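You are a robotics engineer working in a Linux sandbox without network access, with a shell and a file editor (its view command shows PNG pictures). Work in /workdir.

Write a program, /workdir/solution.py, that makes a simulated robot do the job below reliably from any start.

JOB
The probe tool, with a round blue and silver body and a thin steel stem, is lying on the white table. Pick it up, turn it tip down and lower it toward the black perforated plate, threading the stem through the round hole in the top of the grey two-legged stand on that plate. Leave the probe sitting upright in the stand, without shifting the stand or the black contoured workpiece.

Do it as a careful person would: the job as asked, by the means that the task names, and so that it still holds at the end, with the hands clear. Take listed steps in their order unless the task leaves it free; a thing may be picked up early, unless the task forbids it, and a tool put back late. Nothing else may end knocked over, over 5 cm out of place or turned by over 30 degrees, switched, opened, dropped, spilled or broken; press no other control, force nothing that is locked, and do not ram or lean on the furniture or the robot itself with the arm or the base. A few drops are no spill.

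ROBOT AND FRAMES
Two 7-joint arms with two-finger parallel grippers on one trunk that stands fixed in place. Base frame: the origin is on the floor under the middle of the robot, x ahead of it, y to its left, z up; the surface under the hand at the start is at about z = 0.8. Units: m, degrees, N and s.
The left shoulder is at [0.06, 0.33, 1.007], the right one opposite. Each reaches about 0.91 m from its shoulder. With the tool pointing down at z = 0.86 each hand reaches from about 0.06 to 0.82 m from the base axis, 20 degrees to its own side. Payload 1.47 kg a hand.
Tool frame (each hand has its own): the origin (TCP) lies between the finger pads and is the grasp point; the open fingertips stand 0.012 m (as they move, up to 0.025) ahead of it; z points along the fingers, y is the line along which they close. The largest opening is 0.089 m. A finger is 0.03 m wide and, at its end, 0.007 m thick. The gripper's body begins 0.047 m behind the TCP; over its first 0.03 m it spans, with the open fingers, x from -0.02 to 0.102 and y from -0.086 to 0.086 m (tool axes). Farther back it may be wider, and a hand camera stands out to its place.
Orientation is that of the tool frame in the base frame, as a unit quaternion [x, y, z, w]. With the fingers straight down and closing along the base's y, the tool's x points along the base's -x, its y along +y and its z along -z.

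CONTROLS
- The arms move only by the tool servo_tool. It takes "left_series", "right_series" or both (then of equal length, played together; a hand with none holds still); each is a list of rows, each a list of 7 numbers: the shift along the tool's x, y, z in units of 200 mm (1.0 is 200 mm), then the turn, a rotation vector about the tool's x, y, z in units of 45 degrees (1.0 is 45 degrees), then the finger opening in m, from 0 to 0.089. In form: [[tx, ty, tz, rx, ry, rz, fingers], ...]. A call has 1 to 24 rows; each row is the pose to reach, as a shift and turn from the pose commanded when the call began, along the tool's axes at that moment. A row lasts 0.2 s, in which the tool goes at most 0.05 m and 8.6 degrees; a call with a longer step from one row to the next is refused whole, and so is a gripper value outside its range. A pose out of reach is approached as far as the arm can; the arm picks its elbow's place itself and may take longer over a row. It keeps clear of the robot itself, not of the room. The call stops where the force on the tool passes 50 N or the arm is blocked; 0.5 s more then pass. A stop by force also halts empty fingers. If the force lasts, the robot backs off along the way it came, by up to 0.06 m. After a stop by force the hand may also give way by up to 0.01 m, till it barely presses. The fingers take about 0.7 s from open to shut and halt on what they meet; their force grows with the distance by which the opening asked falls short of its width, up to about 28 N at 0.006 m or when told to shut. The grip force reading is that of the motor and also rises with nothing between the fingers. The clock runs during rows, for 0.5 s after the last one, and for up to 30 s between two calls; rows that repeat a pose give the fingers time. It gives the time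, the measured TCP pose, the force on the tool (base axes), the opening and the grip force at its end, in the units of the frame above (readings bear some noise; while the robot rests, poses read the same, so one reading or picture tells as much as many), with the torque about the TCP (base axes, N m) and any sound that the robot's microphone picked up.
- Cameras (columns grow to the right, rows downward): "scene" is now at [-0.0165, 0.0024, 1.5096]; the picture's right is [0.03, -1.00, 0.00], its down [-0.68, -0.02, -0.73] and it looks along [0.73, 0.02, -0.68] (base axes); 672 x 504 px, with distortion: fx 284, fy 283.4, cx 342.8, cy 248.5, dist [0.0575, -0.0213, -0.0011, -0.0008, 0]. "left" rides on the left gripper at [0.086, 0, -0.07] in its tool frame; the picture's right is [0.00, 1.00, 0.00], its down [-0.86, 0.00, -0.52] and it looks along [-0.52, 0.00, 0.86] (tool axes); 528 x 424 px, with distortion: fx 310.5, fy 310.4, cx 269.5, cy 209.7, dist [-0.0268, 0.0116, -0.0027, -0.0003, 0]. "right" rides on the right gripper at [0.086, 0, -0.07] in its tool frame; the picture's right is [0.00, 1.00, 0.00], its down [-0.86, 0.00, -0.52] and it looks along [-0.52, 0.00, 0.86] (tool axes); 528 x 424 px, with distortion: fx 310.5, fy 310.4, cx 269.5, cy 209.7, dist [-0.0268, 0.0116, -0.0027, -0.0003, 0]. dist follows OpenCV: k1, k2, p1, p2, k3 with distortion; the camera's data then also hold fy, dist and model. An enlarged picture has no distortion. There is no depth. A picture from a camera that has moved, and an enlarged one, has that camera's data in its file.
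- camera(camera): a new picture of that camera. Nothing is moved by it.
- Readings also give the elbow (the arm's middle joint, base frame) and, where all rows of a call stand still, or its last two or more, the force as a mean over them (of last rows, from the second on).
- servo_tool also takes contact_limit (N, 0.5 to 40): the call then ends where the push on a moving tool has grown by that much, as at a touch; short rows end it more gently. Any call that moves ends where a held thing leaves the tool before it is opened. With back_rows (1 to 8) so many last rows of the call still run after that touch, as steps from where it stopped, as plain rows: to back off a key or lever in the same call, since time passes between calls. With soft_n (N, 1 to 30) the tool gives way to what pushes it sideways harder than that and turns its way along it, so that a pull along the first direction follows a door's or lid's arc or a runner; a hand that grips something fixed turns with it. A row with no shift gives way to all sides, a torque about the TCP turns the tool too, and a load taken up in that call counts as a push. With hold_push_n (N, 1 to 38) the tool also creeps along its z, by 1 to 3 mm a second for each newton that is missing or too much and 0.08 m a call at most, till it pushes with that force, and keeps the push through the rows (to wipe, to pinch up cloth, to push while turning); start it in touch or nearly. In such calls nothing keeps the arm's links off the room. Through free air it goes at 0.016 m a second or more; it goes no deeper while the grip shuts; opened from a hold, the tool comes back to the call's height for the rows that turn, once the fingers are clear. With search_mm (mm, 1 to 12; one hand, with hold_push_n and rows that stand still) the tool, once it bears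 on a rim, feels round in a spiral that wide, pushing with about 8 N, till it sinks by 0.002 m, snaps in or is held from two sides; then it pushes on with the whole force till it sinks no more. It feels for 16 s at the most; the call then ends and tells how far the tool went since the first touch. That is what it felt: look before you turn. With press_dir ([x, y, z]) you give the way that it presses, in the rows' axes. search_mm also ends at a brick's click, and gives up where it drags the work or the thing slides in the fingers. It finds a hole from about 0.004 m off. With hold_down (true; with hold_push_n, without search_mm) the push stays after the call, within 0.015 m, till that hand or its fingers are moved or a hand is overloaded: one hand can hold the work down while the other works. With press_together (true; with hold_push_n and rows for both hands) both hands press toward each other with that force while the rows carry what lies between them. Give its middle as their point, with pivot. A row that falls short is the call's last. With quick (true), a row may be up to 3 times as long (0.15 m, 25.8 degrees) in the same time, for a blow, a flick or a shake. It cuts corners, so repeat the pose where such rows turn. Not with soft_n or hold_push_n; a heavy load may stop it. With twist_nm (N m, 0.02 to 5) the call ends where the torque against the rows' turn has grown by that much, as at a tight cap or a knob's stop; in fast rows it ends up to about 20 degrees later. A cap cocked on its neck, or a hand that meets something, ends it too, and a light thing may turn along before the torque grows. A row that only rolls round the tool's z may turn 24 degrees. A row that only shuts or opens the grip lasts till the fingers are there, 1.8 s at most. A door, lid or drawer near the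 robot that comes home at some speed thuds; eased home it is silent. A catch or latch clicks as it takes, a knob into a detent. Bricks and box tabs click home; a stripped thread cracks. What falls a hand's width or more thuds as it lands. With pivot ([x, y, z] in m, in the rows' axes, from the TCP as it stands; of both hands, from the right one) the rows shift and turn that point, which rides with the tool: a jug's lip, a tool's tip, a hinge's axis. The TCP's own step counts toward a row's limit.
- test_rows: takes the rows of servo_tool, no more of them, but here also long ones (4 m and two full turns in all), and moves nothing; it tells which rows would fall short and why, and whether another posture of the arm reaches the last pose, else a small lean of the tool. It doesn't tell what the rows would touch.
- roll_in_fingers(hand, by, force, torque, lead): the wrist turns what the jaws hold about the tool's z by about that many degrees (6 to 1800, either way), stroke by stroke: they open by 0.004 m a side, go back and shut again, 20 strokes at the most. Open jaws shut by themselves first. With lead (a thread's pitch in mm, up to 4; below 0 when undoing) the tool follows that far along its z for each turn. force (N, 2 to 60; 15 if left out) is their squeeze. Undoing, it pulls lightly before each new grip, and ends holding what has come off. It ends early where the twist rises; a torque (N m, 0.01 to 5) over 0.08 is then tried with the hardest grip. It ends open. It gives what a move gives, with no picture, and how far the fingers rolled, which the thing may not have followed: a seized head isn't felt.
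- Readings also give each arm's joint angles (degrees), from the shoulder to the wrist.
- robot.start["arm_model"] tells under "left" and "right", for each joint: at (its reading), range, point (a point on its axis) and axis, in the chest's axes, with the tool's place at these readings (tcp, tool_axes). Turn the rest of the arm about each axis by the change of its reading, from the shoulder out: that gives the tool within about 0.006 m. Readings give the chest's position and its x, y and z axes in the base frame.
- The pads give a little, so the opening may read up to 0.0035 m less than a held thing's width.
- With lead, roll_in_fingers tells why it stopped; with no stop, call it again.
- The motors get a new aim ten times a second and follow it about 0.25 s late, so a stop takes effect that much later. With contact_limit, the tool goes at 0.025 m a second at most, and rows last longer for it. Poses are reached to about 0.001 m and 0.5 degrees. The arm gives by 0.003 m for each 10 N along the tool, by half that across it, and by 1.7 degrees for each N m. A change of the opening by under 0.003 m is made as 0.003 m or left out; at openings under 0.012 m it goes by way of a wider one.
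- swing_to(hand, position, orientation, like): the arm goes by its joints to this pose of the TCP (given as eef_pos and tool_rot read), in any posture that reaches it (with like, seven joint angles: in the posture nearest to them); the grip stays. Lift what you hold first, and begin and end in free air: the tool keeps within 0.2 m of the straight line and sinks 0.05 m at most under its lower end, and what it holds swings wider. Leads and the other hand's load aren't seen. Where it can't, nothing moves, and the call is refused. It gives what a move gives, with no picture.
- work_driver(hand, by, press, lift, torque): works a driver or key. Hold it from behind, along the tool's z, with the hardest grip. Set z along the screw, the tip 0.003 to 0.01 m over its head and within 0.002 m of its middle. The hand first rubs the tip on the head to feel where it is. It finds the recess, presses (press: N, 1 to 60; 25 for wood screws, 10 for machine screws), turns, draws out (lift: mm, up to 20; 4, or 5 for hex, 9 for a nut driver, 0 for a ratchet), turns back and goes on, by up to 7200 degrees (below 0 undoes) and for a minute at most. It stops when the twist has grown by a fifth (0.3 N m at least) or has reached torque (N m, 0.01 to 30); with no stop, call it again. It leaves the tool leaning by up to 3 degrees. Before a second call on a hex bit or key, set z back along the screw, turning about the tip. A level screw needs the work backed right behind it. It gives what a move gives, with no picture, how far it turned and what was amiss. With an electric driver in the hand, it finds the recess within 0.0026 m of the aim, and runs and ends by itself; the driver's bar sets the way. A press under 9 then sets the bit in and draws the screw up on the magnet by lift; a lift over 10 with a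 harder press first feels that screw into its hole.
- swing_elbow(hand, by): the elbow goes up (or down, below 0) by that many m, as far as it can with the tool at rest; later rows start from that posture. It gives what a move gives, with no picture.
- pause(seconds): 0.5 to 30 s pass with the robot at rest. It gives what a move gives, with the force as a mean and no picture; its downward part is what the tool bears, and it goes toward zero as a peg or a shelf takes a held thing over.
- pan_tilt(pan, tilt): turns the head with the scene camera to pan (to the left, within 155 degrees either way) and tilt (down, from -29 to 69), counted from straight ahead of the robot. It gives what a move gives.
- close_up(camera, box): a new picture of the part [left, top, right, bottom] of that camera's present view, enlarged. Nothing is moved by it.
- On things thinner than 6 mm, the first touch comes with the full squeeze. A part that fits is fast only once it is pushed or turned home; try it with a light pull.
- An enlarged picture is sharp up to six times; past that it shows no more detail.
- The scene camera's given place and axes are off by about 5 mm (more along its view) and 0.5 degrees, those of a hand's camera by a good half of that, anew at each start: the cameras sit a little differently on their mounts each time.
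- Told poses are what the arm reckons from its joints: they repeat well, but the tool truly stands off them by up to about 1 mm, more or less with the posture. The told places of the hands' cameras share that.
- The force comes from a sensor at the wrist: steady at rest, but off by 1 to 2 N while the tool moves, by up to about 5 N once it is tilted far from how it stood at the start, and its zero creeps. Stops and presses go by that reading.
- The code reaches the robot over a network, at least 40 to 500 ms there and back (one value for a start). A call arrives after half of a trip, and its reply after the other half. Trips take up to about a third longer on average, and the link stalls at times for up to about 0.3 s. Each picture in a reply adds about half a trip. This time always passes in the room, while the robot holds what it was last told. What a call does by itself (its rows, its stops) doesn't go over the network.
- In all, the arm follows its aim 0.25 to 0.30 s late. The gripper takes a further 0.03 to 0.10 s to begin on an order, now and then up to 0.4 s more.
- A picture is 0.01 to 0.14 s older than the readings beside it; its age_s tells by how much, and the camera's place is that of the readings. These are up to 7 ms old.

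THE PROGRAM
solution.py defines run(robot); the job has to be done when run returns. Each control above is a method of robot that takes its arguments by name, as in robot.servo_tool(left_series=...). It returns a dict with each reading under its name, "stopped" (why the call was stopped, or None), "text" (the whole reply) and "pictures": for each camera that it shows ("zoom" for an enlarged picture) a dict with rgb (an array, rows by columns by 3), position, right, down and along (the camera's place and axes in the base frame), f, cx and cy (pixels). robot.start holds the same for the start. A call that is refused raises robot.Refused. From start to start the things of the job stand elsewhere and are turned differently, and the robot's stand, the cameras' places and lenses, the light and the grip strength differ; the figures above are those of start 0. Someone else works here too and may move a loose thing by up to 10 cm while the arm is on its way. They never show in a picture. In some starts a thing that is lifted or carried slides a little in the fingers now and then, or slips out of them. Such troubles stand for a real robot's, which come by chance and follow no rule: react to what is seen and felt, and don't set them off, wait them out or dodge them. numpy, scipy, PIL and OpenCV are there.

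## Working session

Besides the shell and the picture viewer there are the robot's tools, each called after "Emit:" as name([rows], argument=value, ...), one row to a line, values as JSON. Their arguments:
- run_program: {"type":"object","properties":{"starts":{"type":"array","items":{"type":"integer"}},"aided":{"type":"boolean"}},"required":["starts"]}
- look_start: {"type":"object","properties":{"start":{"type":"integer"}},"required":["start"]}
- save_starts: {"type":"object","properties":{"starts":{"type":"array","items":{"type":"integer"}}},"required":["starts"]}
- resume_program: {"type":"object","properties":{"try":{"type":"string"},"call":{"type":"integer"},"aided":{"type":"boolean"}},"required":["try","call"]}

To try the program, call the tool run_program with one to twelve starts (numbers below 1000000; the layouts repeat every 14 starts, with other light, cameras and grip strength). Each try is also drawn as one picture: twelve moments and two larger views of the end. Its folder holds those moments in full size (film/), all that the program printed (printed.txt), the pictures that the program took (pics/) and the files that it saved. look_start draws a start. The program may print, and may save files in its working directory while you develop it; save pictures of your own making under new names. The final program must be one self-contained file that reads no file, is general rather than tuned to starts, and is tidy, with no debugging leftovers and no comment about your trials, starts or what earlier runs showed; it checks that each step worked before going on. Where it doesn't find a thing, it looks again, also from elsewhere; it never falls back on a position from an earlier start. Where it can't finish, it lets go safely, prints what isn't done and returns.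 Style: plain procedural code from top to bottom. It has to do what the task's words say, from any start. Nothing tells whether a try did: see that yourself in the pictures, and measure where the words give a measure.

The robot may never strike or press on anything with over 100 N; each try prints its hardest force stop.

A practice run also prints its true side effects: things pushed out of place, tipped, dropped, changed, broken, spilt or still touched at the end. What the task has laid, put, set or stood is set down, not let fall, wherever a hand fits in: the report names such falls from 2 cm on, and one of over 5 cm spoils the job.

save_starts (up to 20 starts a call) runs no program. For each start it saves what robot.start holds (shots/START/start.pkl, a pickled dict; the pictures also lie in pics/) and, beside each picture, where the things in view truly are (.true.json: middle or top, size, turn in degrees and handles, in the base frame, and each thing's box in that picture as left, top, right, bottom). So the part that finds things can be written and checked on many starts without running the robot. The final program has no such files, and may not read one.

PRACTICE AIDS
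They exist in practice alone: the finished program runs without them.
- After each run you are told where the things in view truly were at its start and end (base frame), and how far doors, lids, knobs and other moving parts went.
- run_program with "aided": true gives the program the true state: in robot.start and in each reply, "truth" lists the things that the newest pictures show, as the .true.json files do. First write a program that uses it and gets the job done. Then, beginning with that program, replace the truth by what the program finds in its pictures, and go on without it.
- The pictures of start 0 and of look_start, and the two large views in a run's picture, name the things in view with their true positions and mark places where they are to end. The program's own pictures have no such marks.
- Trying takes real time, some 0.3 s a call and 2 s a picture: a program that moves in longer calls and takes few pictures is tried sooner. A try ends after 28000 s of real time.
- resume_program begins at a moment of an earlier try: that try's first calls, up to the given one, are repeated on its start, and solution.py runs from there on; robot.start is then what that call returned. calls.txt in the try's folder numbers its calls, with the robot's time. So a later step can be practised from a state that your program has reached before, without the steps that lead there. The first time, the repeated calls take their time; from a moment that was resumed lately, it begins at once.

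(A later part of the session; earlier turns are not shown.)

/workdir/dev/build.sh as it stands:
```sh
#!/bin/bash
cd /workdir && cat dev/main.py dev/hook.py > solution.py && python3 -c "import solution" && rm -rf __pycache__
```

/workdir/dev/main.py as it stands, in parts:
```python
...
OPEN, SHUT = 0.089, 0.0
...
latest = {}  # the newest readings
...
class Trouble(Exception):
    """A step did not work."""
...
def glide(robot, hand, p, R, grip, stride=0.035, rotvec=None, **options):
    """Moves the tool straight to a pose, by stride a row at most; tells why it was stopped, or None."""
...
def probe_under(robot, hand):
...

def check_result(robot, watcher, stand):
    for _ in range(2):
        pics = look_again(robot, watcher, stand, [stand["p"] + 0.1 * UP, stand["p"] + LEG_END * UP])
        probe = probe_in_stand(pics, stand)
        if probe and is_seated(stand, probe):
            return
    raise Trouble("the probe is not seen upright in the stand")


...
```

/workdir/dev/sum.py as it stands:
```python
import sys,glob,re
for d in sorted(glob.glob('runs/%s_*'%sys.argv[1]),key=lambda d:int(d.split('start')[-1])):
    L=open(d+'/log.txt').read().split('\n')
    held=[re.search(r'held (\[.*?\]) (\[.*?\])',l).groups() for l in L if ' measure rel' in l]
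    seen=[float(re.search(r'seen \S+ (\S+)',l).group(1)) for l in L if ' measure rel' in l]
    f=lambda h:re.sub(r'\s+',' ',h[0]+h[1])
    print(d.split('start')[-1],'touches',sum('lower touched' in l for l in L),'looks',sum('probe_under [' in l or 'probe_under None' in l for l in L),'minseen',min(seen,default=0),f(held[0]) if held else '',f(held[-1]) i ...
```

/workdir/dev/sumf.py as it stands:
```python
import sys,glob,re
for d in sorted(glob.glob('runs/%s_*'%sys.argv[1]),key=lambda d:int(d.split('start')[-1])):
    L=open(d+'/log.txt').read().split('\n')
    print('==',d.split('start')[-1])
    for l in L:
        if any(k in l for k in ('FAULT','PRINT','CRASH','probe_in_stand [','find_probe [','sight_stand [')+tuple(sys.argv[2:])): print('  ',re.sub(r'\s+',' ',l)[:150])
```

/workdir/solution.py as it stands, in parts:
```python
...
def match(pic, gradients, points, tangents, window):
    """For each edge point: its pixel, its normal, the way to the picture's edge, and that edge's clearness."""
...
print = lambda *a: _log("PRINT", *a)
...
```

```bash
cd /workdir; python3 dev/sumf.py 022 | grep -v "find_probe\|sight_stand\|probe_in_stand" | cut -c1-130 | paste -s | sed 's/==/\n==/g' | tr -s ' \t' ' '; python3 dev/sum.py 022; sed -n '/^# ---- Moving and looking/,$p' dev/main.py | sed -n '1,20p;50,260p'
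```

```text
== 28 71.5 FAULT ('drop', 6) 75.7 PRINT Trouble: the probe is not in the fingers 86.4 PRINT Done: the probe sits upright in the stand. 
== 30 57.4 FAULT ('drop', 6) 61.2 PRINT Trouble: the probe is not in the fingers 70.8 PRINT Done: the probe sits upright in the stand. 
== 32 59.3 FAULT ('stop', 6) 59.3 PRINT Trouble: injected 72.2 PRINT Done: the probe sits upright in the stand. 
== 34 59.1 FAULT ('drop', 6) 63.6 PRINT Trouble: the probe is not in the fingers 72.9 PRINT Done: the probe sits upright in the stand. 
== 37 72.9 FAULT ('drop', 6) 77.3 PRINT Trouble: the probe is not in the fingers 87.8 PRINT Done: the probe sits upright in the stand.
28 touches 0 looks 2 minseen 0.78 [ 2.3 -8.7 7.1][ 0.1 -3.4] [ 0.1 -9. 6.8][ 0.3 -2.8] ["seat RAISED Trouble('the probe is not in the fingers')"]
30 touches 0 looks 2 minseen 0.8 [-2.4 -2.7 -1.1][ 0.1 -0. ] [-3.1 -3. -1.7][-0.3 -0.1] ["seat RAISED Trouble('the probe is not in the fingers')"]
32 touches 0 looks 2 minseen 0.76 [-0.7 1.1 -4.1][0.4 0.2] [ 1.2 1. -3.8][-0.1 -0.1] ["seat RAISED Trouble('injected')"]
34 touches 0 looks 2 minseen 0.81 [ 1.6 -3.8 -0.5][-0.5 -0.2] [ 1.9 -4.2 -0.3][-0.5 -0.5] ["seat RAISED Trouble('the probe is not in the fingers')"]
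37 touches 0 looks 2 minseen 0.8 [ 6.4 -5.4 3.7][-0.6 -0.1] [ 6.7 -4.8 4.1][-0.4 -0.2] ["seat RAISED Trouble('the probe is not in the fingers')"]
# ---- Moving and looking

def tool(hand):
    """The hand's measured pose, as a thing that can hide others."""
    return {"solid": hand_solid, "p": np.array(latest[hand + "_eef_pos"]),
            "R": Rotation.from_quat(latest[hand + "_tool_rot"]).as_matrix()}


def shoulder(hand):
    return np.array([0.06, 0.33 * SIDE[hand], 1.007])


def bearing(hand, point):
    """Direction of the point from the hand's shoulder (rad)."""
    way = point - shoulder(hand)
    return np.arctan2(way[1], way[0])


def holding(hand):
    return abs(latest[hand + "_gripper_width"] - 2 * BODY_RADIUS) < 0.006
    if grip == SHUT and not holding(hand):
        raise Trouble("the probe is not in the fingers")
    if stopped:
        raise Trouble(f"the {hand} hand was {stopped}")
    at = tool(hand)
    if np.linalg.norm(at["p"] - p) > 0.005 or Rotation.from_matrix(at["R"].T @ R).magnitude() > 0.035:
        raise Trouble(f"the {hand} hand does not reach {np.round(p, 3)}")


def point_down(robot, hand, p, x, grip):
    """Goes to p with the fingers down and the tool's x along x, rolling the way that the wrist allows."""
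    R, start = frame(-UP, x), tool(hand)["R"]
    rotvec = Rotation.from_matrix(start.T @ R).as_rotvec()
    wrist = latest[hand + "_joint angles"][6] - SIDE[hand] * np.degrees(rotvec[2])
    if abs(wrist) > 175:
        rotvec = rotvec - 2 * np.pi * unit(rotvec)
    go(robot, hand, p, R, grip, rotvec=rotvec)


def swing(robot, hand, p, R, posture):
    """Goes through free air by the joints, so that the arm ends near a posture with room to move."""
    latest.update(robot.swing_to(hand=hand, position=p.tolist(), like=posture,
                                 orientation=Rotation.from_matrix(R).as_quat().tolist()))
    if latest["stopped"]:
        raise Trouble(f"the {hand} hand was {latest['stopped']}")


def park(robot, hand):
    """Takes the empty hand back, up and aside, fingers down, out of the head camera's view."""
    at = tool(hand)
    if at["p"][2] < 1.14:
        glide(robot, hand, np.append(at["p"][:2] - 0.12 * at["R"][:2, 2], 1.15), at["R"], OPEN)
    swing(robot, hand, np.array([0.38, 0.4 * SIDE[hand], 1.22]), frame(-UP, BASE[0]), PARK_POSTURE)


def note_cameras(start):
    for hand in SIDE:
        pic, at = start["pictures"][hand], tool(hand)
        cameras[hand] = dict(pic, position=(pic["position"] - at["p"]) @ at["R"],
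                             **{axis: pic[axis] @ at["R"] for axis in ("right", "down", "along")})


def turn_head(robot, pan, tilt):
    latest.update(robot.pan_tilt(pan=pan, tilt=tilt))
    cameras["scene"] = robot.camera(camera="scene")["pictures"]["scene"]


def whole_view(robot, camera):
    """All that the camera sees, without distortion."""
    height, width = cameras[camera]["rgb"].shape[:2]
    return robot.close_up(camera=camera, box=[0, 0, width, height])["pictures"]["zoom"]


def look(robot, camera, points, margin):
    """An enlarged picture that takes in the points and a margin round them."""
    data, points = cameras[camera], np.array(points)
    if camera in SIDE:
        at = tool(camera)
        points = (points - at["p"]) @ at["R"]
    pixels, limits = project(data, points), np.array(data["rgb"].shape[1::-1])
    border = margin * data["f"] / np.linalg.norm(points.mean(axis=0) - data["position"])
    size = limits * min(1.0, np.max((np.ptp(pixels, axis=0) + 2 * border) / limits))
    corner = np.clip((pixels.min(axis=0) + pixels.max(axis=0) - size) / 2, 0, limits - size)
    return robot.close_up(camera=camera, box=[int(value) for value in (*corner, *(corner + size))])["pictures"]["zoom"]


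def look_again(robot, watcher, stand, points):
    """New pictures from the watcher and the head, whose cameras stand as the stand's last fit found them."""
    keys = ("position", "right", "down", "along")
    return [dict(look(robot, camera, points, 0.025), **{key: view[key] for key in keys})
            for camera, view in zip((watcher, "scene"), stand["views"])]


def watch(robot, watcher, stand, angle):
    """Aims the watcher's camera at the hole, from angle (degrees) outside its shoulder's line."""
    along = unit(heading(bearing(watcher, stand["p"]) + SIDE[OTHER[watcher]] * np.radians(angle)) - 0.45 * UP)
    R = frame(along, UP) @ frame(cameras[watcher]["along"], -cameras[watcher]["down"]).T
    swing(robot, watcher, stand["p"] - 0.35 * along - R @ cameras[watcher]["position"], R, WATCH_POSTURE)


# ---- The steps of the job

def find_stand(robot):
    for pan in (0, 25, -25):
        turn_head(robot, pan, 42)
        stand = stand_anywhere(look(robot, "scene", [0.82 * heading(np.radians(pan)) + 0.9 * UP], 0.3))
        if stand:
            return stand
    raise Trouble("the stand is not in sight")


def find_probe(robot):
    for pan, tilt in ((0, 52), (30, 48), (-30, 48)):
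        turn_head(robot, pan, tilt)
        for spot in blue_spots(whole_view(robot, "scene")):
            probe = lying_probe(look(robot, "scene", [spot], 0.21), spot)
            if probe:
                return probe
    probe = probe_under(robot, "left") or probe_under(robot, "right")
    if probe is None:
        raise Trouble("the probe is not seen lying on the table")
    return probe


def probe_under(robot, hand):
    pic = whole_view(robot, hand)
    for spot in blue_spots(pic):
        probe = lying_probe(pic, spot)
        if probe:
            return probe
    return None


def sight_stand(robot, watcher, angle):
    """Brings the stand before the cameras of the watcher and the head, and sets the two right by it."""
    for _ in range(3):
        stand = find_stand(robot)
        watch(robot, watcher, stand, angle)
        ends = [stand["p"] + 0.06 * UP, stand["p"] + LEG_END * UP]
        finds = [stand_near([look(robot, camera, ends, 0.025)], stand) for camera in (watcher, "scene")]
        if all(finds) and np.linalg.norm(finds[0]["p"] - finds[1]["p"]) < 0.035:
            views = [dict(find["views"][0], position=find["views"][0]["position"] + finds[0]["p"] - find["p"])
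                     for find in finds]
            return fit(views, finds[:1])[0]
        park(robot, watcher)
    raise Trouble("the stand does not show clearly")


def pick_up(robot, holder, probe):
    """Grips the lying probe by its body, with the stem on the side away from the camera, and lifts it."""
    height = 0.17
    for _ in range(6):
        point_down(robot, holder, probe["p"] + height * UP, probe["R"][:, 2], OPEN)
        before, probe = probe, probe_under(robot, holder)
        if probe is None:
            raise Trouble("the probe is not where it was seen")
        still = np.linalg.norm(probe["p"] - before["p"]) < 0.025 and np.dot(probe["R"][:, 2], before["R"][:, 2]) > 0.99
        if still and height < 0.1:
            break
        height = 0.07 if still else 0.17
    else:
        raise Trouble("the probe does not lie still")
    R = frame(-UP, probe["R"][:, 2])
    p = np.append(probe["p"][:2], TABLE + BODY_RADIUS)
    held.update(hand=holder, p=np.zeros(3), axis=BASE[0], bed=(p, R[:, 0]), trail=[], threaded=False)
    go(robot, holder, p + 0.05 * UP, R, OPEN)
    go(robot, holder, p, R, OPEN, stride=0.005, contact_limit=8)
    go(robot, holder, p, R, SHUT)
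    go(robot, holder, p + 0.1 * UP, R, SHUT)


def reach_direction(holder, stand):
    """The fingers' direction at the stand: a little inward of the shoulder's line, for the longest reach."""
    return heading(bearing(holder, stand["p"]) - SIDE[holder] * np.radians(12))


def carry_pose(holder, stand, height, back=0.0):
    """The tool's pose that sets the probe's origin height over the hole, or so far back from there."""
    ahead, lean = reach_direction(holder, stand), np.interp(height, [THREADED + 0.015, ENTERED], [0, LEAN])
    axis = UP * np.cos(lean) - ahead * np.sin(lean)
    R = frame(axis, ahead) @ frame(held["axis"], UP).T
    return stand["p"] + height * axis - back * ahead - R @ held["p"], R


def carry(robot, holder, stand, height, back=0.0, **options):
    """Takes the probe there and notes the place for the way back."""
    go(robot, holder, *carry_pose(holder, stand, height, back), SHUT, **options)
    held["trail"].append((stand, height, back))


def back_off(robot, holder, by):
    at = tool(holder)
    go(robot, holder, at["p"] + by * UP, at["R"], SHUT, stride=0.002)


def turn_tip_down(robot, holder, stand):
    """Turns the lifted probe tip down, well short of the stand."""
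    ahead, at = reach_direction(holder, stand), tool(holder)
    if angle_between(at["R"][:, 0], ahead) > 60:
        point_down(robot, holder, at["p"] * [1, 1, 0] + 1.05 * UP, ahead, SHUT)
    carry(robot, holder, stand, ABOVE - 0.03, back=0.28)


def measure(robot, holder, stand):
    """Finds stand and held probe in the same pictures, so that the cameras' own errors cancel out."""
    for _ in range(3):
        hand = tool(holder)
        probe = probe_at(hand["p"] + hand["R"] @ held["p"], frame(hand["R"] @ held["axis"], hand["R"][:, 1]), [])
        ends = [probe["p"] + 0.03 * UP, probe["p"] - TIP * probe["R"][:, 2], stand["p"] - 0.08 * UP]
        stand = stand_near(look_again(robot, OTHER[holder], stand, ends), stand, [hand, probe])
        if stand is None:
            raise Trouble("the stand is not where it was seen")
        probe = probe_in_hand(stand["views"], hand, stand)
        if probe:
            stand, probe = fit(stand["views"], [stand, probe], [hand])
            held.update(p=(probe["p"] - hand["p"]) @ hand["R"], axis=probe["R"][:, 2] @ hand["R"])
            return stand, probe
        back_off(robot, holder, 0.002)
    raise Trouble("the held probe does not show clearly")


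def bring_over(robot, holder, stand):
    """Brings the tip over the hole, with a stop short of the stand to see how the probe is held."""
    carry(robot, holder, stand, ABOVE, back=0.11)
    stand, _ = measure(robot, holder, stand)
    carry(robot, holder, stand, ABOVE, back=0.08)
    carry(robot, holder, stand, ABOVE, stride=0.005, contact_limit=4)
    return stand


def centre(robot, holder, stand):
```

```bash
cd /workdir; bash dev/build.sh; grep -c FAULT solution.py; cat > dev/margins.py <<'E'
import sys,glob,re,numpy as np,collections
M=collections.defaultdict(list)
for d in sum([glob.glob('runs/%s_*'%a) for a in sys.argv[1:]],[]):
    for l in open(d+'/log.txt'):
        m=re.match(r'\s*\S+ (\w+) .*seen (\S+)( 0\.\d+)?',l)
        if m and m.group(1)!='PRINT':
            try: M[m.group(1)].append((float(m.group(2)),d[5:]))
            except ValueError: continue
            if m.group(3): M['held'].append((float(m.group(3)),d[5:]))
for k,v in M.items(): print(k,len(v),sorted(v)[:3])
E
```

```text
0
```

Emit:
run_program(starts=[64,65,66,67,68,69,70,71,72,73,74,75])

```text
start 64: the program ran to its end; ended at 112 s after 72 calls; force stops 0; side effects: none; picture: runs/023_start64/film.png
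truly, at the start (base frame, m): probe tool middle [0.392, 0.0, 0.832], turned -90.0 degrees; probe stand middle [0.883, 0.134, 0.898], turned 28.0 degrees; black contour workpiece middle [0.87, 0.32, 0.836], turned -89.0 degrees; probe power button middle [0.466, 0.0, 0.865], slid to -0.0 (shut 0.0, open 0.002); probe roller middle [0.305, 0.0, 0.832], turned to -0.0 degrees (shut 0.0, open 360.0)
truly, at the end (base frame, m): probe tool middle [0.883, 0.134, 0.931], turned -115.0 degrees; probe stand middle [0.883, 0.134, 0.898], turned 28.0 degrees; black contour workpiece middle [0.87, 0.32, 0.836], turned -89.0 degrees
truly, parts that move: probe power button slides from 0 (shut) to 2 (open) mm: -0 at the start, -0 to -0 on the way, -0 at the end; probe roller turns from 0 (shut) to 360 (open) degrees: -0 at the start, -0.5 to -0 on the way, -0.5 at the end

start 65: the program ran to its end; ended at 91 s after 58 calls; force stops 0; side effects: none; picture: runs/023_start65/film.png
truly, at the start (base frame, m): probe tool middle [0.391, -0.05, 0.832], turned -90.0 degrees; probe stand middle [0.846, 0.074, 0.898], turned 158.0 degrees; black contour workpiece middle [0.87, 0.27, 0.836], turned -89.0 degrees; probe power button middle [0.466, -0.05, 0.865], slid to -0.0 (shut 0.0, open 0.002); probe roller middle [0.305, -0.05, 0.832], turned to -0.0 degrees (shut 0.0, open 360.0)
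truly, at the end (base frame, m): probe tool middle [0.845, 0.074, 0.931], turned -120.0 degrees; probe stand middle [0.846, 0.074, 0.898], turned 158.0 degrees; black contour workpiece middle [0.87, 0.27, 0.836], turned -89.0 degrees
truly, parts that move: probe power button slides from 0 (shut) to 2 (open) mm: -0 at the start, -0 to -0 on the way, -0 at the end; probe roller turns from 0 (shut) to 360 (open) degrees: -0 at the start, -0 to 0.6 on the way, 0.6 at the end

start 66: the program ran to its end; ended at 98 s after 58 calls; force stops 0; side effects: none; picture: runs/023_start66/film.png
truly, at the start (base frame, m): probe tool middle [0.392, -0.05, 0.832], turned -90.0 degrees; probe stand middle [0.882, 0.09, 0.898], turned -42.0 degrees; black contour workpiece middle [0.87, 0.27, 0.836], turned -89.0 degrees; probe power button middle [0.466, -0.05, 0.865], slid to -0.0 (shut 0.0, open 0.002); probe roller middle [0.305, -0.05, 0.832], turned to -0.0 degrees (shut 0.0, open 360.0)
truly, at the end (base frame, m): probe tool middle [0.882, 0.091, 0.931], turned -119.0 degrees; probe stand middle [0.882, 0.09, 0.898], turned -42.0 degrees; black contour workpiece middle [0.87, 0.27, 0.836], turned -89.0 degrees
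truly, parts that move: probe power button slides from 0 (shut) to 2 (open) mm: -0 at the start, -0 to -0 on the way, -0 at the end; probe roller turns from 0 (shut) to 360 (open) degrees: -0 at the start, -0.4 to -0 on the way, -0.4 at the end

start 67: the program ran to its end; ended at 108 s after 58 calls; force stops 0; side effects: none; picture: runs/023_start67/film.png
truly, at the start (base frame, m): probe tool middle [0.392, 0.0, 0.832], turned -90.0 degrees; probe stand middle [0.816, 0.138, 0.898], turned -134.0 degrees; black contour workpiece middle [0.87, 0.32, 0.836], turned -89.0 degrees; probe power button middle [0.466, 0.0, 0.865], slid to -0.0 (shut 0.0, open 0.002); probe roller middle [0.305, 0.0, 0.832], turned to -0.0 degrees (shut 0.0, open 360.0)
truly, at the end (base frame, m): probe tool middle [0.816, 0.139, 0.931], turned -117.0 degrees; probe stand middle [0.816, 0.138, 0.898], turned -134.0 degrees; black contour workpiece middle [0.87, 0.32, 0.836], turned -89.0 degrees
truly, parts that move: probe power button slides from 0 (shut) to 2 (open) mm: -0 at the start, -0 to -0 on the way, -0 at the end; probe roller turns from 0 (shut) to 360 (open) degrees: -0 at the start, -0 to 0.1 on the way, 0.1 at the end

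start 68: the program ran to its end; ended at 98 s after 58 calls; force stops 0; side effects: none; picture: runs/023_start68/film.png
truly, at the start (base frame, m): probe tool middle [0.391, -0.05, 0.832], turned -90.0 degrees; probe stand middle [0.912, 0.083, 0.898], turned -174.0 degrees; black contour workpiece middle [0.87, 0.27, 0.836], turned -89.0 degrees; probe roller middle [0.305, -0.05, 0.832], turned to -0.0 degrees (shut 0.0, open 360.0); probe power button middle [0.466, -0.05, 0.865], slid to -0.0 (shut 0.0, open 0.002)
truly, at the end (base frame, m): probe tool middle [0.912, 0.083, 0.931], turned -119.0 degrees; probe stand middle [0.912, 0.083, 0.898], turned -174.0 degrees; black contour workpiece middle [0.87, 0.27, 0.836], turned -89.0 degrees
truly, parts that move: probe roller turns from 0 (shut) to 360 (open) degrees: -0 at the start, -0 to 0.1 on the way, 0.1 at the end; probe power button slides from 0 (shut) to 2 (open) mm: -0 at the start, -0 to -0 on the way, -0 at the end

start 69: the program ran to its end; ended at 97 s after 58 calls; force stops 0; side effects: none; picture: runs/023_start69/film.png
truly, at the start (base frame, m): probe tool middle [0.391, -0.05, 0.832], turned -90.0 degrees; probe stand middle [0.904, 0.091, 0.898], turned -167.0 degrees; black contour workpiece middle [0.87, 0.27, 0.836], turned -89.0 degrees; probe power button middle [0.466, -0.05, 0.865], slid to -0.0 (shut 0.0, open 0.002); probe roller middle [0.305, -0.05, 0.832], turned to -0.0 degrees (shut 0.0, open 360.0)
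truly, at the end (base frame, m): probe tool middle [0.904, 0.092, 0.931], turned -118.0 degrees; probe stand middle [0.904, 0.091, 0.898], turned -167.0 degrees; black contour workpiece middle [0.87, 0.27, 0.836], turned -89.0 degrees
truly, parts that move: probe power button slides from 0 (shut) to 2 (open) mm: -0 at the start, -0 to -0 on the way, -0 at the end; probe roller turns from 0 (shut) to 360 (open) degrees: -0 at the start, -0.1 to -0 on the way, -0.1 at the end

start 70: the program ran to its end; ended at 105 s after 58 calls; force stops 0; side effects: none; picture: runs/023_start70/film.png
truly, at the start (base frame, m): probe tool middle [0.391, -0.1, 0.832], turned -90.0 degrees; probe stand middle [0.813, 0.042, 0.898], turned -148.0 degrees; black contour workpiece middle [0.87, 0.22, 0.836], turned -89.0 degrees; probe roller middle [0.305, -0.1, 0.832], turned to -0.0 degrees (shut 0.0, open 360.0); probe power button middle [0.466, -0.1, 0.865], slid to -0.0 (shut 0.0, open 0.002)
truly, at the end (base frame, m): probe tool middle [0.812, 0.042, 0.931], turned -123.0 degrees; probe stand middle [0.813, 0.042, 0.898], turned -148.0 degrees; black contour workpiece middle [0.87, 0.22, 0.836], turned -89.0 degrees
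truly, parts that move: probe roller turns from 0 (shut) to 360 (open) degrees: -0 at the start, -0 to 0.8 on the way, 0.7 at the end; probe power button slides from 0 (shut) to 2 (open) mm: -0 at the start, -0 to -0 on the way, -0 at the end

start 71: the program ran to its end; ended at 96 s after 57 calls; force stops 0; side effects: none; picture: runs/023_start71/film.png
truly, at the start (base frame, m): probe tool middle [0.392, 0.0, 0.832], turned -90.0 degrees; probe stand middle [0.878, 0.148, 0.898], turned 24.0 degrees; black contour workpiece middle [0.87, 0.32, 0.836], turned -89.0 degrees
truly, at the end (base frame, m): probe tool middle [0.877, 0.148, 0.931], turned -115.0 degrees; probe stand middle [0.878, 0.148, 0.898], turned 24.0 degrees; black contour workpiece middle [0.87, 0.32, 0.836], turned -89.0 degrees
truly, parts that move: probe power button slides from 0 (shut) to 2 (open) mm: -0 at the start, -0 to -0 on the way, -0 at the end; probe roller turns from 0 (shut) to 360 (open) degrees: -0 at the start, -0.2 to -0 on the way, -0.2 at the end

start 72: the program ran to its end; ended at 105 s after 58 calls; force stops 0; side effects: none; picture: runs/023_start72/film.png
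truly, at the start (base frame, m): probe tool middle [0.391, -0.05, 0.832], turned -90.0 degrees; probe stand middle [0.804, 0.081, 0.898], turned 36.0 degrees; black contour workpiece middle [0.87, 0.27, 0.836], turned -89.0 degrees; probe power button middle [0.466, -0.05, 0.865], slid to -0.0 (shut 0.0, open 0.002); probe roller middle [0.305, -0.05, 0.832], turned to -0.0 degrees (shut 0.0, open 360.0)
truly, at the end (base frame, m): probe tool middle [0.804, 0.081, 0.931], turned -120.0 degrees; probe stand middle [0.804, 0.081, 0.898], turned 36.0 degrees; black contour workpiece middle [0.87, 0.27, 0.836], turned -89.0 degrees
truly, parts that move: probe power button slides from 0 (shut) to 2 (open) mm: -0 at the start, -0 to -0 on the way, -0 at the end; probe roller turns from 0 (shut) to 360 (open) degrees: -0 at the start, -0.1 to 0.3 on the way, 0.3 at the end

start 73: the program ran to its end; ended at 96 s after 58 calls; force stops 0; side effects: none; picture: runs/023_start73/film.png
truly, at the start (base frame, m): probe tool middle [0.392, -0.05, 0.832], turned -90.0 degrees; probe stand middle [0.852, 0.086, 0.898], turned 78.0 degrees; black contour workpiece middle [0.87, 0.27, 0.836], turned -89.0 degrees; probe power button middle [0.466, -0.05, 0.865], slid to -0.0 (shut 0.0, open 0.002); probe roller middle [0.305, -0.05, 0.832], turned to -0.0 degrees (shut 0.0, open 360.0)
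truly, at the end (base frame, m): probe tool middle [0.851, 0.086, 0.931], turned -119.0 degrees; probe stand middle [0.852, 0.086, 0.898], turned 78.0 degrees; black contour workpiece middle [0.87, 0.27, 0.836], turned -89.0 degrees
truly, parts that move: probe power button slides from 0 (shut) to 2 (open) mm: -0 at the start, -0 to -0 on the way, -0 at the end; probe roller turns from 0 (shut) to 360 (open) degrees: -0 at the start, -0.1 to 0.3 on the way, 0.3 at the end

start 74: the program ran to its end; ended at 97 s after 57 calls; force stops 0; side effects: none; picture: runs/023_start74/film.png
truly, at the start (base frame, m): probe tool middle [0.392, -0.05, 0.832], turned -90.0 degrees; probe stand middle [0.805, 0.072, 0.898], turned -108.0 degrees; black contour workpiece middle [0.87, 0.27, 0.836], turned -89.0 degrees; probe power button middle [0.466, -0.05, 0.865], slid to -0.0 (shut 0.0, open 0.002); probe roller middle [0.305, -0.05, 0.832], turned to -0.0 degrees (shut 0.0, open 360.0)
truly, at the end (base frame, m): probe tool middle [0.805, 0.072, 0.931], turned -122.0 degrees; probe stand middle [0.805, 0.072, 0.898], turned -108.0 degrees; black contour workpiece middle [0.87, 0.27, 0.836], turned -89.0 degrees
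truly, parts that move: probe power button slides from 0 (shut) to 2 (open) mm: -0 at the start, -0 to -0 on the way, -0 at the end; probe roller turns from 0 (shut) to 360 (open) degrees: -0 at the start, -0.3 to -0 on the way, -0.3 at the end

start 75: the program ran to its end; ended at 95 s after 57 calls; force stops 0; side effects: none; picture: runs/023_start75/film.png
truly, at the start (base frame, m): probe tool middle [0.391, -0.05, 0.832], turned -90.0 degrees; probe stand middle [0.847, 0.084, 0.898], turned 12.0 degrees; black contour workpiece middle [0.87, 0.27, 0.836], turned -89.0 degrees; probe power button middle [0.466, -0.05, 0.865], slid to -0.0 (shut 0.0, open 0.002); probe roller middle [0.305, -0.05, 0.832], turned to -0.0 degrees (shut 0.0, open 360.0)
truly, at the end (base frame, m): probe tool middle [0.847, 0.084, 0.931], turned -120.0 degrees; probe stand middle [0.847, 0.084, 0.898], turned 12.0 degrees; black contour workpiece middle [0.87, 0.27, 0.836], turned -89.0 degrees
truly, parts that move: probe power button slides from 0 (shut) to 2 (open) mm: -0 at the start, -0 to -0 on the way, -0 at the end; probe roller turns from 0 (shut) to 360 (open) degrees: -0 at the start, -0 to 0.4 on the way, 0.3 at the end
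```

```bash
cd /workdir; python3 dev/sum.py 023; python3 dev/margins.py 023 019 022;  grep -h PRINT runs/023_*/log.txt | cut -c8- | sort | uniq -c; grep "servo\|measure rel" runs/023_start64/log.txt | cut -c1-130 | tail -n +8; python3 -m pyflakes dev/main.py 2>&1 | head; awk 'length>120{print FILENAME": "FNR": "length}' dev/main.py
```

```text
64 touches 3 looks 2 minseen 0.81 [0.5 2.3 1.3][ 0.2 -2.7] [-6.5 2.2 1.3][ -0. -13.6] []
65 touches 1 looks 2 minseen 0.83 [ 2.4 -2.2 -2. ][0.7 0.3] [ 1.3 -4.1 -2.3][0.4 0. ] []
66 touches 1 looks 2 minseen 0.81 [5.1 4.1 2.6][-0.1 0.1] [5.3 2.7 2.7][-0.1 0. ] []
67 touches 1 looks 2 minseen 0.81 [2. 2.2 0.6][0.1 0.4] [0.9 1.3 0.9][0.3 0.1] []
68 touches 1 looks 2 minseen 0.81 [-6.7 4.7 1. ][-0.1 -1.1] [-7.9 4. 1.9][ 0.4 -1.2] []
69 touches 1 looks 2 minseen 0.78 [ 1.2 -4.3 -2.3][-0.1 -0. ] [-0. -4.8 -2. ][-0.2 -0.3] []
70 touches 1 looks 2 minseen 0.81 [-3. 4.6 8.3][-0.2 -7.5] [-5.3 5.6 8.7][ 0.1 -7.5] []
71 touches 1 looks 2 minseen 0.77 [ 2.3 1.6 -0.5][-0.2 -0. ] [ 1.6 2.9 -0.6][ 0. -0.] []
72 touches 1 looks 2 minseen 0.8 [ 0.2 -1.5 1.3][-0.7 -0.5] [-0.5 -3.2 3.1][-0.6 -0.6] []
73 touches 1 looks 2 minseen 0.74 [ 3.7 0.8 -0.4][-0.4 -0.5] [ 3. -0.2 -0.6][-0.5 -0.6] []
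74 touches 1 looks 2 minseen 0.82 [-12.4 3. 2.5][-0.2 -7.7] [-17.7 3.8 2. ][ 0.1 -8.6] []
75 touches 1 looks 2 minseen 0.79 [2.1 8.3 3.9][ 0.1 -0.3] [-2.8 7.7 3.1][-0.2 -1. ] []
find_stand 70 [(0.58, '019_start33'), (0.58, '019_start33'), (0.61, '019_start28')]
find_probe 31 [(0.74, '022_start28'), (0.75, '019_start35'), (0.75, '023_start73')]
probe_under 62 [(0.59, '023_start72'), (0.62, '023_start75'), (0.64, '019_start29')]
sight_stand 35 [(0.56, '019_start33'), (0.57, '019_start28'), (0.57, '019_start31')]
measure 120 [(0.81, '019_start41'), (0.82, '019_start33'), (0.82, '023_start75')]
held 120 [(0.73, '019_start40'), (0.74, '019_start40'), (0.74, '023_start73')]
probe_in_stand 29 [(0.8, '019_start40'), (0.82, '019_start41'), (0.83, '019_start31')]
     12 PRINT Done: the probe sits upright in the stand.
  61.3   servo left [ 881.1  135.7 1055.8] F [-0.2 -0.2 -5.5] M [ -8. -19.  10.] w 0.0632 
  62.9   servo left [ 880.1  134.1 1049.6] F [-0.2 -0.8 -5. ] M [ -3. -11.  18.] w 0.0632 
  64.4   servo left [ 880.4  135.3 1043. ] F [-0.2 -0.4 -5. ] M [ -3. -12.  12.] w 0.0632 
  65.8   servo left [ 880.4  134.3 1040.2] F [-0.7 -0.3 -2.1] M [ -5. -11.  12.] w 0.0632 
  67.3   servo left [ 880.   134.1 1040.1] F [-0.6 -1.1 -0.9] M [-13.  -9.   7.] w 0.0632 stopped in row 5 (left hand): the force 
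  68.8 measure rel [-0.4 -0.7 56.6] ax [-3.8  1.9] held [-3.3  2.   1.7] [ 0.  -6.4] seen 0.87 0.81
  72.5 measure rel [-0.2 -0.8 60.5] ax [-3.7  1.7] held [-3.   2.4  1. ] [-0.1 -6.6] seen 0.91 0.81
  75.7   servo left [ 880.2  133.9 1038.2] F [-0.2 -0.3 -4.8] M [ -3. -11.  10.] w 0.0632 
  77.3   servo left [ 881.3  135.3 1031.3] F [ 1.  -2.4 -4.9] M [-17. -23.  12.] w 0.0632 
  79.1   servo left [ 880.5  135.3 1024.5] F [-0.3 -0.4 -5.6] M [ -5. -14.  13.] w 0.0632 
  80.5   servo left [ 880.8  134.9 1023.9] F [ 0.3  0.7 -0.3] M [ -7. -26.  16.] w 0.0632 
  82.0 measure rel [ 0.2  0.2 37.1] ax [-6.7  3. ] held [-6.6  2.2  1.8] [ -0.1 -13.6] seen 0.89 0.83
  86.3 measure rel [-0.   0.5 41.2] ax [-6.1  2.8] held [-6.3  2.3  1.6] [ -0.1 -13.7] seen 0.88 0.84
  90.2   servo left [ 881.3  134.6 1021. ] F [-0.3 -0.4 -5.2] M [ -4. -14.  13.] w 0.0632 
  91.5   servo left [ 881.8  134.8 1016.3] F [-0.1 -0.5 -5.1] M [ -3. -13.  12.] w 0.0632 
  92.9   servo left [ 881.6  134.5 1013.4] F [ 0.4  0.2 -2.2] M [ 3. -6. 11.] w 0.0632 stopped in row 4 (left hand): the force on 
  94.9 measure rel [ 0.3  0.1 26.4] ax [0.  0.1] held [-6.5  2.2  1.3] [ -0.  -13.6] seen 0.89 0.86
python3.13: No module named pyflakes
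```

```bash
cd /workdir; python3 - <<'E'
import ast,re
src=open('dev/main.py').read(); t=ast.parse(src)
names=[n.name for n in t.body if isinstance(n,(ast.FunctionDef,ast.ClassDef))]
for n in t.body:
    if isinstance(n,ast.Assign):
        names+=[x.id for tg in n.targets for x in ast.walk(tg) if isinstance(x,ast.Name)]
    if isinstance(n,(ast.Import,ast.ImportFrom)): names+=[a.asname or a.name for a in n.names]
loads={x.id for x in ast.walk(t) if isinstance(x,ast.Name) and isinstance(x.ctx,ast.Load)}
print('unused',[n for n in names if n not in loads])
for f in t.body:
    if isinstance(f,ast.FunctionDef):
        L={x.id for x in ast.walk(f) if isinstance(x,ast.Name) and isinstance(x.ctx,ast.Load)}
        S={x.id for x in ast.walk(f) if isinstance(x,ast.Name) and isinstance(x.ctx,ast.Store)}|{a.arg for a in f.args.args}
        if S-L-{'_'}: print(f.name,S-L-{'_'})
E
wc -l dev/main.py; sed -n 1,58p dev/main.py; sed -n '/^def centre/,/^def recover/p' dev/main.py
```

```text
unused ['run']
755 dev/main.py
"""Picks up the probe tool and seats it, tip down, in the two-legged stand.

One hand (the holder) carries the probe, while the head and the camera of the other hand (the watcher) look
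at the stand. Things are found by fitting their outlines to the edges in enlarged pictures. Lengths are in m.
"""
import cv2
import numpy as np
from numpy.lib.stride_tricks import sliding_window_view
from scipy.ndimage import map_coordinates
from scipy.optimize import least_squares
from scipy.spatial.transform import Rotation

BASE = np.eye(3)
UP = BASE[2]
TABLE = 0.8
SIDE = {"left": 1, "right": -1}
OTHER = {"left": "right", "right": "left"}
OPEN, SHUT = 0.089, 0.0
GRID = 0.0014  # step of the coarse search in pictures

# The stand. Its origin is the middle of the hole on the top face; x runs from leg to leg.
STAND_HEIGHT = 0.18
TOP_HALF, TOP_CORNER, TOP_THICK = np.array([0.044, 0.034]), 0.012, 0.01
HOLE_RADIUS = 0.01885
LEG_AT, LEG_RADIUS, LEG_END = 0.034, 0.005, -0.15

# The probe. Its origin is the middle of the blue band; z runs along the stem, away from the tip.
BODY_RADIUS, BAND_HALF, TIP = 0.032, 0.0101, 0.1765
PROBE_DRUMS = [(-0.0185, 0.022, BODY_RADIUS), (-0.025, -0.02, 0.0269), (-0.0644, -0.025, 0.0154),
               (-0.145, -0.0644, 0.0035), (-0.158, -0.148, 0.0055), (-0.1638, -0.158, 0.0086),
               (-0.176, -0.1642, 0.0035)]  # lower end, upper end, radius
PROBE_RINGS = [(0.0237, 0.0306), (BAND_HALF, BODY_RADIUS), (-BAND_HALF, BODY_RADIUS), (-0.0644, 0.0154),
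               (-0.1641, 0.0085), (-0.1762, 0.003)]  # height, radius

# Heights of the probe's origin over the hole: tip just clear, tip through, collar just clear, and at rest.
ABOVE, ENTERED, THREADED, SEATED = TIP + 0.018, 0.14, 0.08, 0.0269
LEAN = np.radians(6)  # the probe's top leans back so far while it is high, which spares reach

# Boxes (tool frame, mirrored in y) round a hand that holds the probe; they hide what lies behind them.
HAND_BOXES = [((-0.017, 0.03, -0.05), (0.017, 0.052, 0.027)), ((-0.019, 0.03, -0.1), (0.019, 0.088, -0.012)),
              ((-0.03, 0.0, -0.25), (0.03, 0.05, -0.04))]

# Joint angles (degrees, the same for both arms) with the elbow high and the wrist far from its limits.
PARK_POSTURE = [30, -25, -25, 95, -10, 105, 0]
WATCH_POSTURE = [20, 45, -30, 85, 120, 90, -120]

latest = {}  # the newest readings
cameras = {}  # each camera's data; those of the hands in their tool frames
held = {}  # the hand on the probe, the probe's origin and axis in its tool frame, and the way it came


class Trouble(Exception):
    """A step did not work."""


# ---- Geometry

def unit(v):
def centre(robot, holder, stand):
    """Looks, and sets the probe in line with the hole; gives the stand and the probe's height over it."""
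    stand, probe = measure(robot, holder, stand)
    height = np.linalg.norm(probe["p"] - stand["p"])
    carry(robot, holder, stand, height, stride=0.003)
    return stand, height


def lower(robot, holder, stand, heights, stride, limit):
    """Goes down to one height after another; tells whether a touch of limit (N) ended that early."""
    free = latest[holder + "_contact_force"][2]
    for height in heights:
        stopped = glide(robot, holder, *carry_pose(holder, stand, height), SHUT, stride, contact_limit=limit)
        if not holding(holder):
            raise Trouble("the probe is not in the fingers")
        if stopped or latest[holder + "_contact_force"][2] > free + 4:
            return True
    return False


def thread(robot, holder, stand):
    """Passes the stem through the hole. After a touch it aims anew, since the probe may have slid."""
    for _ in range(5):
        stand, height = centre(robot, holder, stand)
        if not lower(robot, holder, stand, [min(height, ENTERED), THREADED], 0.005, 4):
            held["threaded"] = True
            return stand
        back_off(robot, holder, 0.008)
    raise Trouble("the stem does not go through the hole")


def is_seated(stand, probe):
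    way = probe["p"] - stand["p"]
    return way[2] < SEATED + 0.005 and np.linalg.norm(way[:2]) < 0.006 and angle_between(probe["R"][:, 2], UP) < 4


def seat(robot, holder, stand):
    """Lowers the threaded probe until its body rests on the stand; the collar's screws barely pass the hole."""
    for _ in range(8):
        stand, height = centre(robot, holder, stand)
        lower(robot, holder, stand, np.arange(height - 0.006, SEATED - 0.009, -0.006), 0.0016, 5)
        stand, probe = measure(robot, holder, stand)
        if is_seated(stand, probe):
            return stand
        back_off(robot, holder, 0.005)
    raise Trouble("the probe does not go down into the hole")


def let_go(robot):
    """Opens the fingers and draws them straight back."""
    hand = held["hand"]
    at = tool(hand)
    glide(robot, hand, at["p"], at["R"], OPEN)
    if latest[hand + "_gripper_width"] < OPEN - 0.004:
        latest.update(robot.pause(seconds=1.0))
    held.clear()
    glide(robot, hand, at["p"] - 0.14 * at["R"][:, 2] + 0.01 * UP, at["R"], OPEN, stride=0.02)


def put_back(robot, holder):
    """Takes the probe back along the way it came, and holds it level just over where it lay."""
    for stand, height, back in held["trail"][::-1]:
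        go(robot, holder, *carry_pose(holder, stand, height + 0.01, back), SHUT, stride=0.005, contact_limit=6)
    p, axis = held["bed"]
    R = frame(axis, -UP) @ frame(held["axis"], BASE[2]).T
    for height in (0.2, 0.04):
        go(robot, holder, p + height * UP - R @ held["p"], R, SHUT)


def recover(robot, trouble):
```

```bash
cd /workdir; python3 - <<'E'
s=open('dev/main.py').read()
def rep(old,new):
    global s
    assert s.count(old)==1,(s.count(old),old)
    s=s.replace(old,new)
rep('''    if at["p"][2] < 1.14:
        glide(robot, hand, np.append(at["p"][:2] - 0.12 * at["R"][:2, 2], 1.15), at["R"], OPEN)
''','''    clear = np.append(at["p"][:2] - 0.12 * at["R"][:2, 2], 1.15)
    if at["p"][2] < 1.14 and glide(robot, hand, clear, at["R"], OPEN):
        raise Trouble(f"the {hand} hand was {latest['stopped']}")
''')
rep('''held = {}  # the hand on the probe, the probe's origin and axis in its tool frame, and the way it came
''','''held = {}  # the hand on the probe, the probe's origin and axis in its tool frame, where it lay and how it came
''')
rep('''def probe_under(robot, hand):
''','''def probe_under(robot, hand):
    """The lying probe as the hand's camera sees it, or None."""
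''')
rep('''def check_result(robot, watcher, stand):
''','''def check_result(robot, watcher, stand):
    """Makes sure that the probe, with the hand gone, sits upright in the stand."""
''')
open('dev/main.py','w').write(s)
E
cp dev/main.py solution.py; python3 -c "import solution"; rm -rf __pycache__; grep -n "open(\|pickle\|truth\|FAULT\|print(" solution.py; md5sum solution.py
```

```text
697:    print(f"Trouble: {trouble}")
705:            print(f"Cannot lay the probe back: {hindrance}")
748:            print("Done: the probe sits upright in the stand.")
753:        print("Not done: the probe is not seen sitting upright in the stand.")
758:            print(f"The {hand} hand is not parked: {trouble}")
88d4c34fcd542b7190a69a829eb22973  solution.py
```

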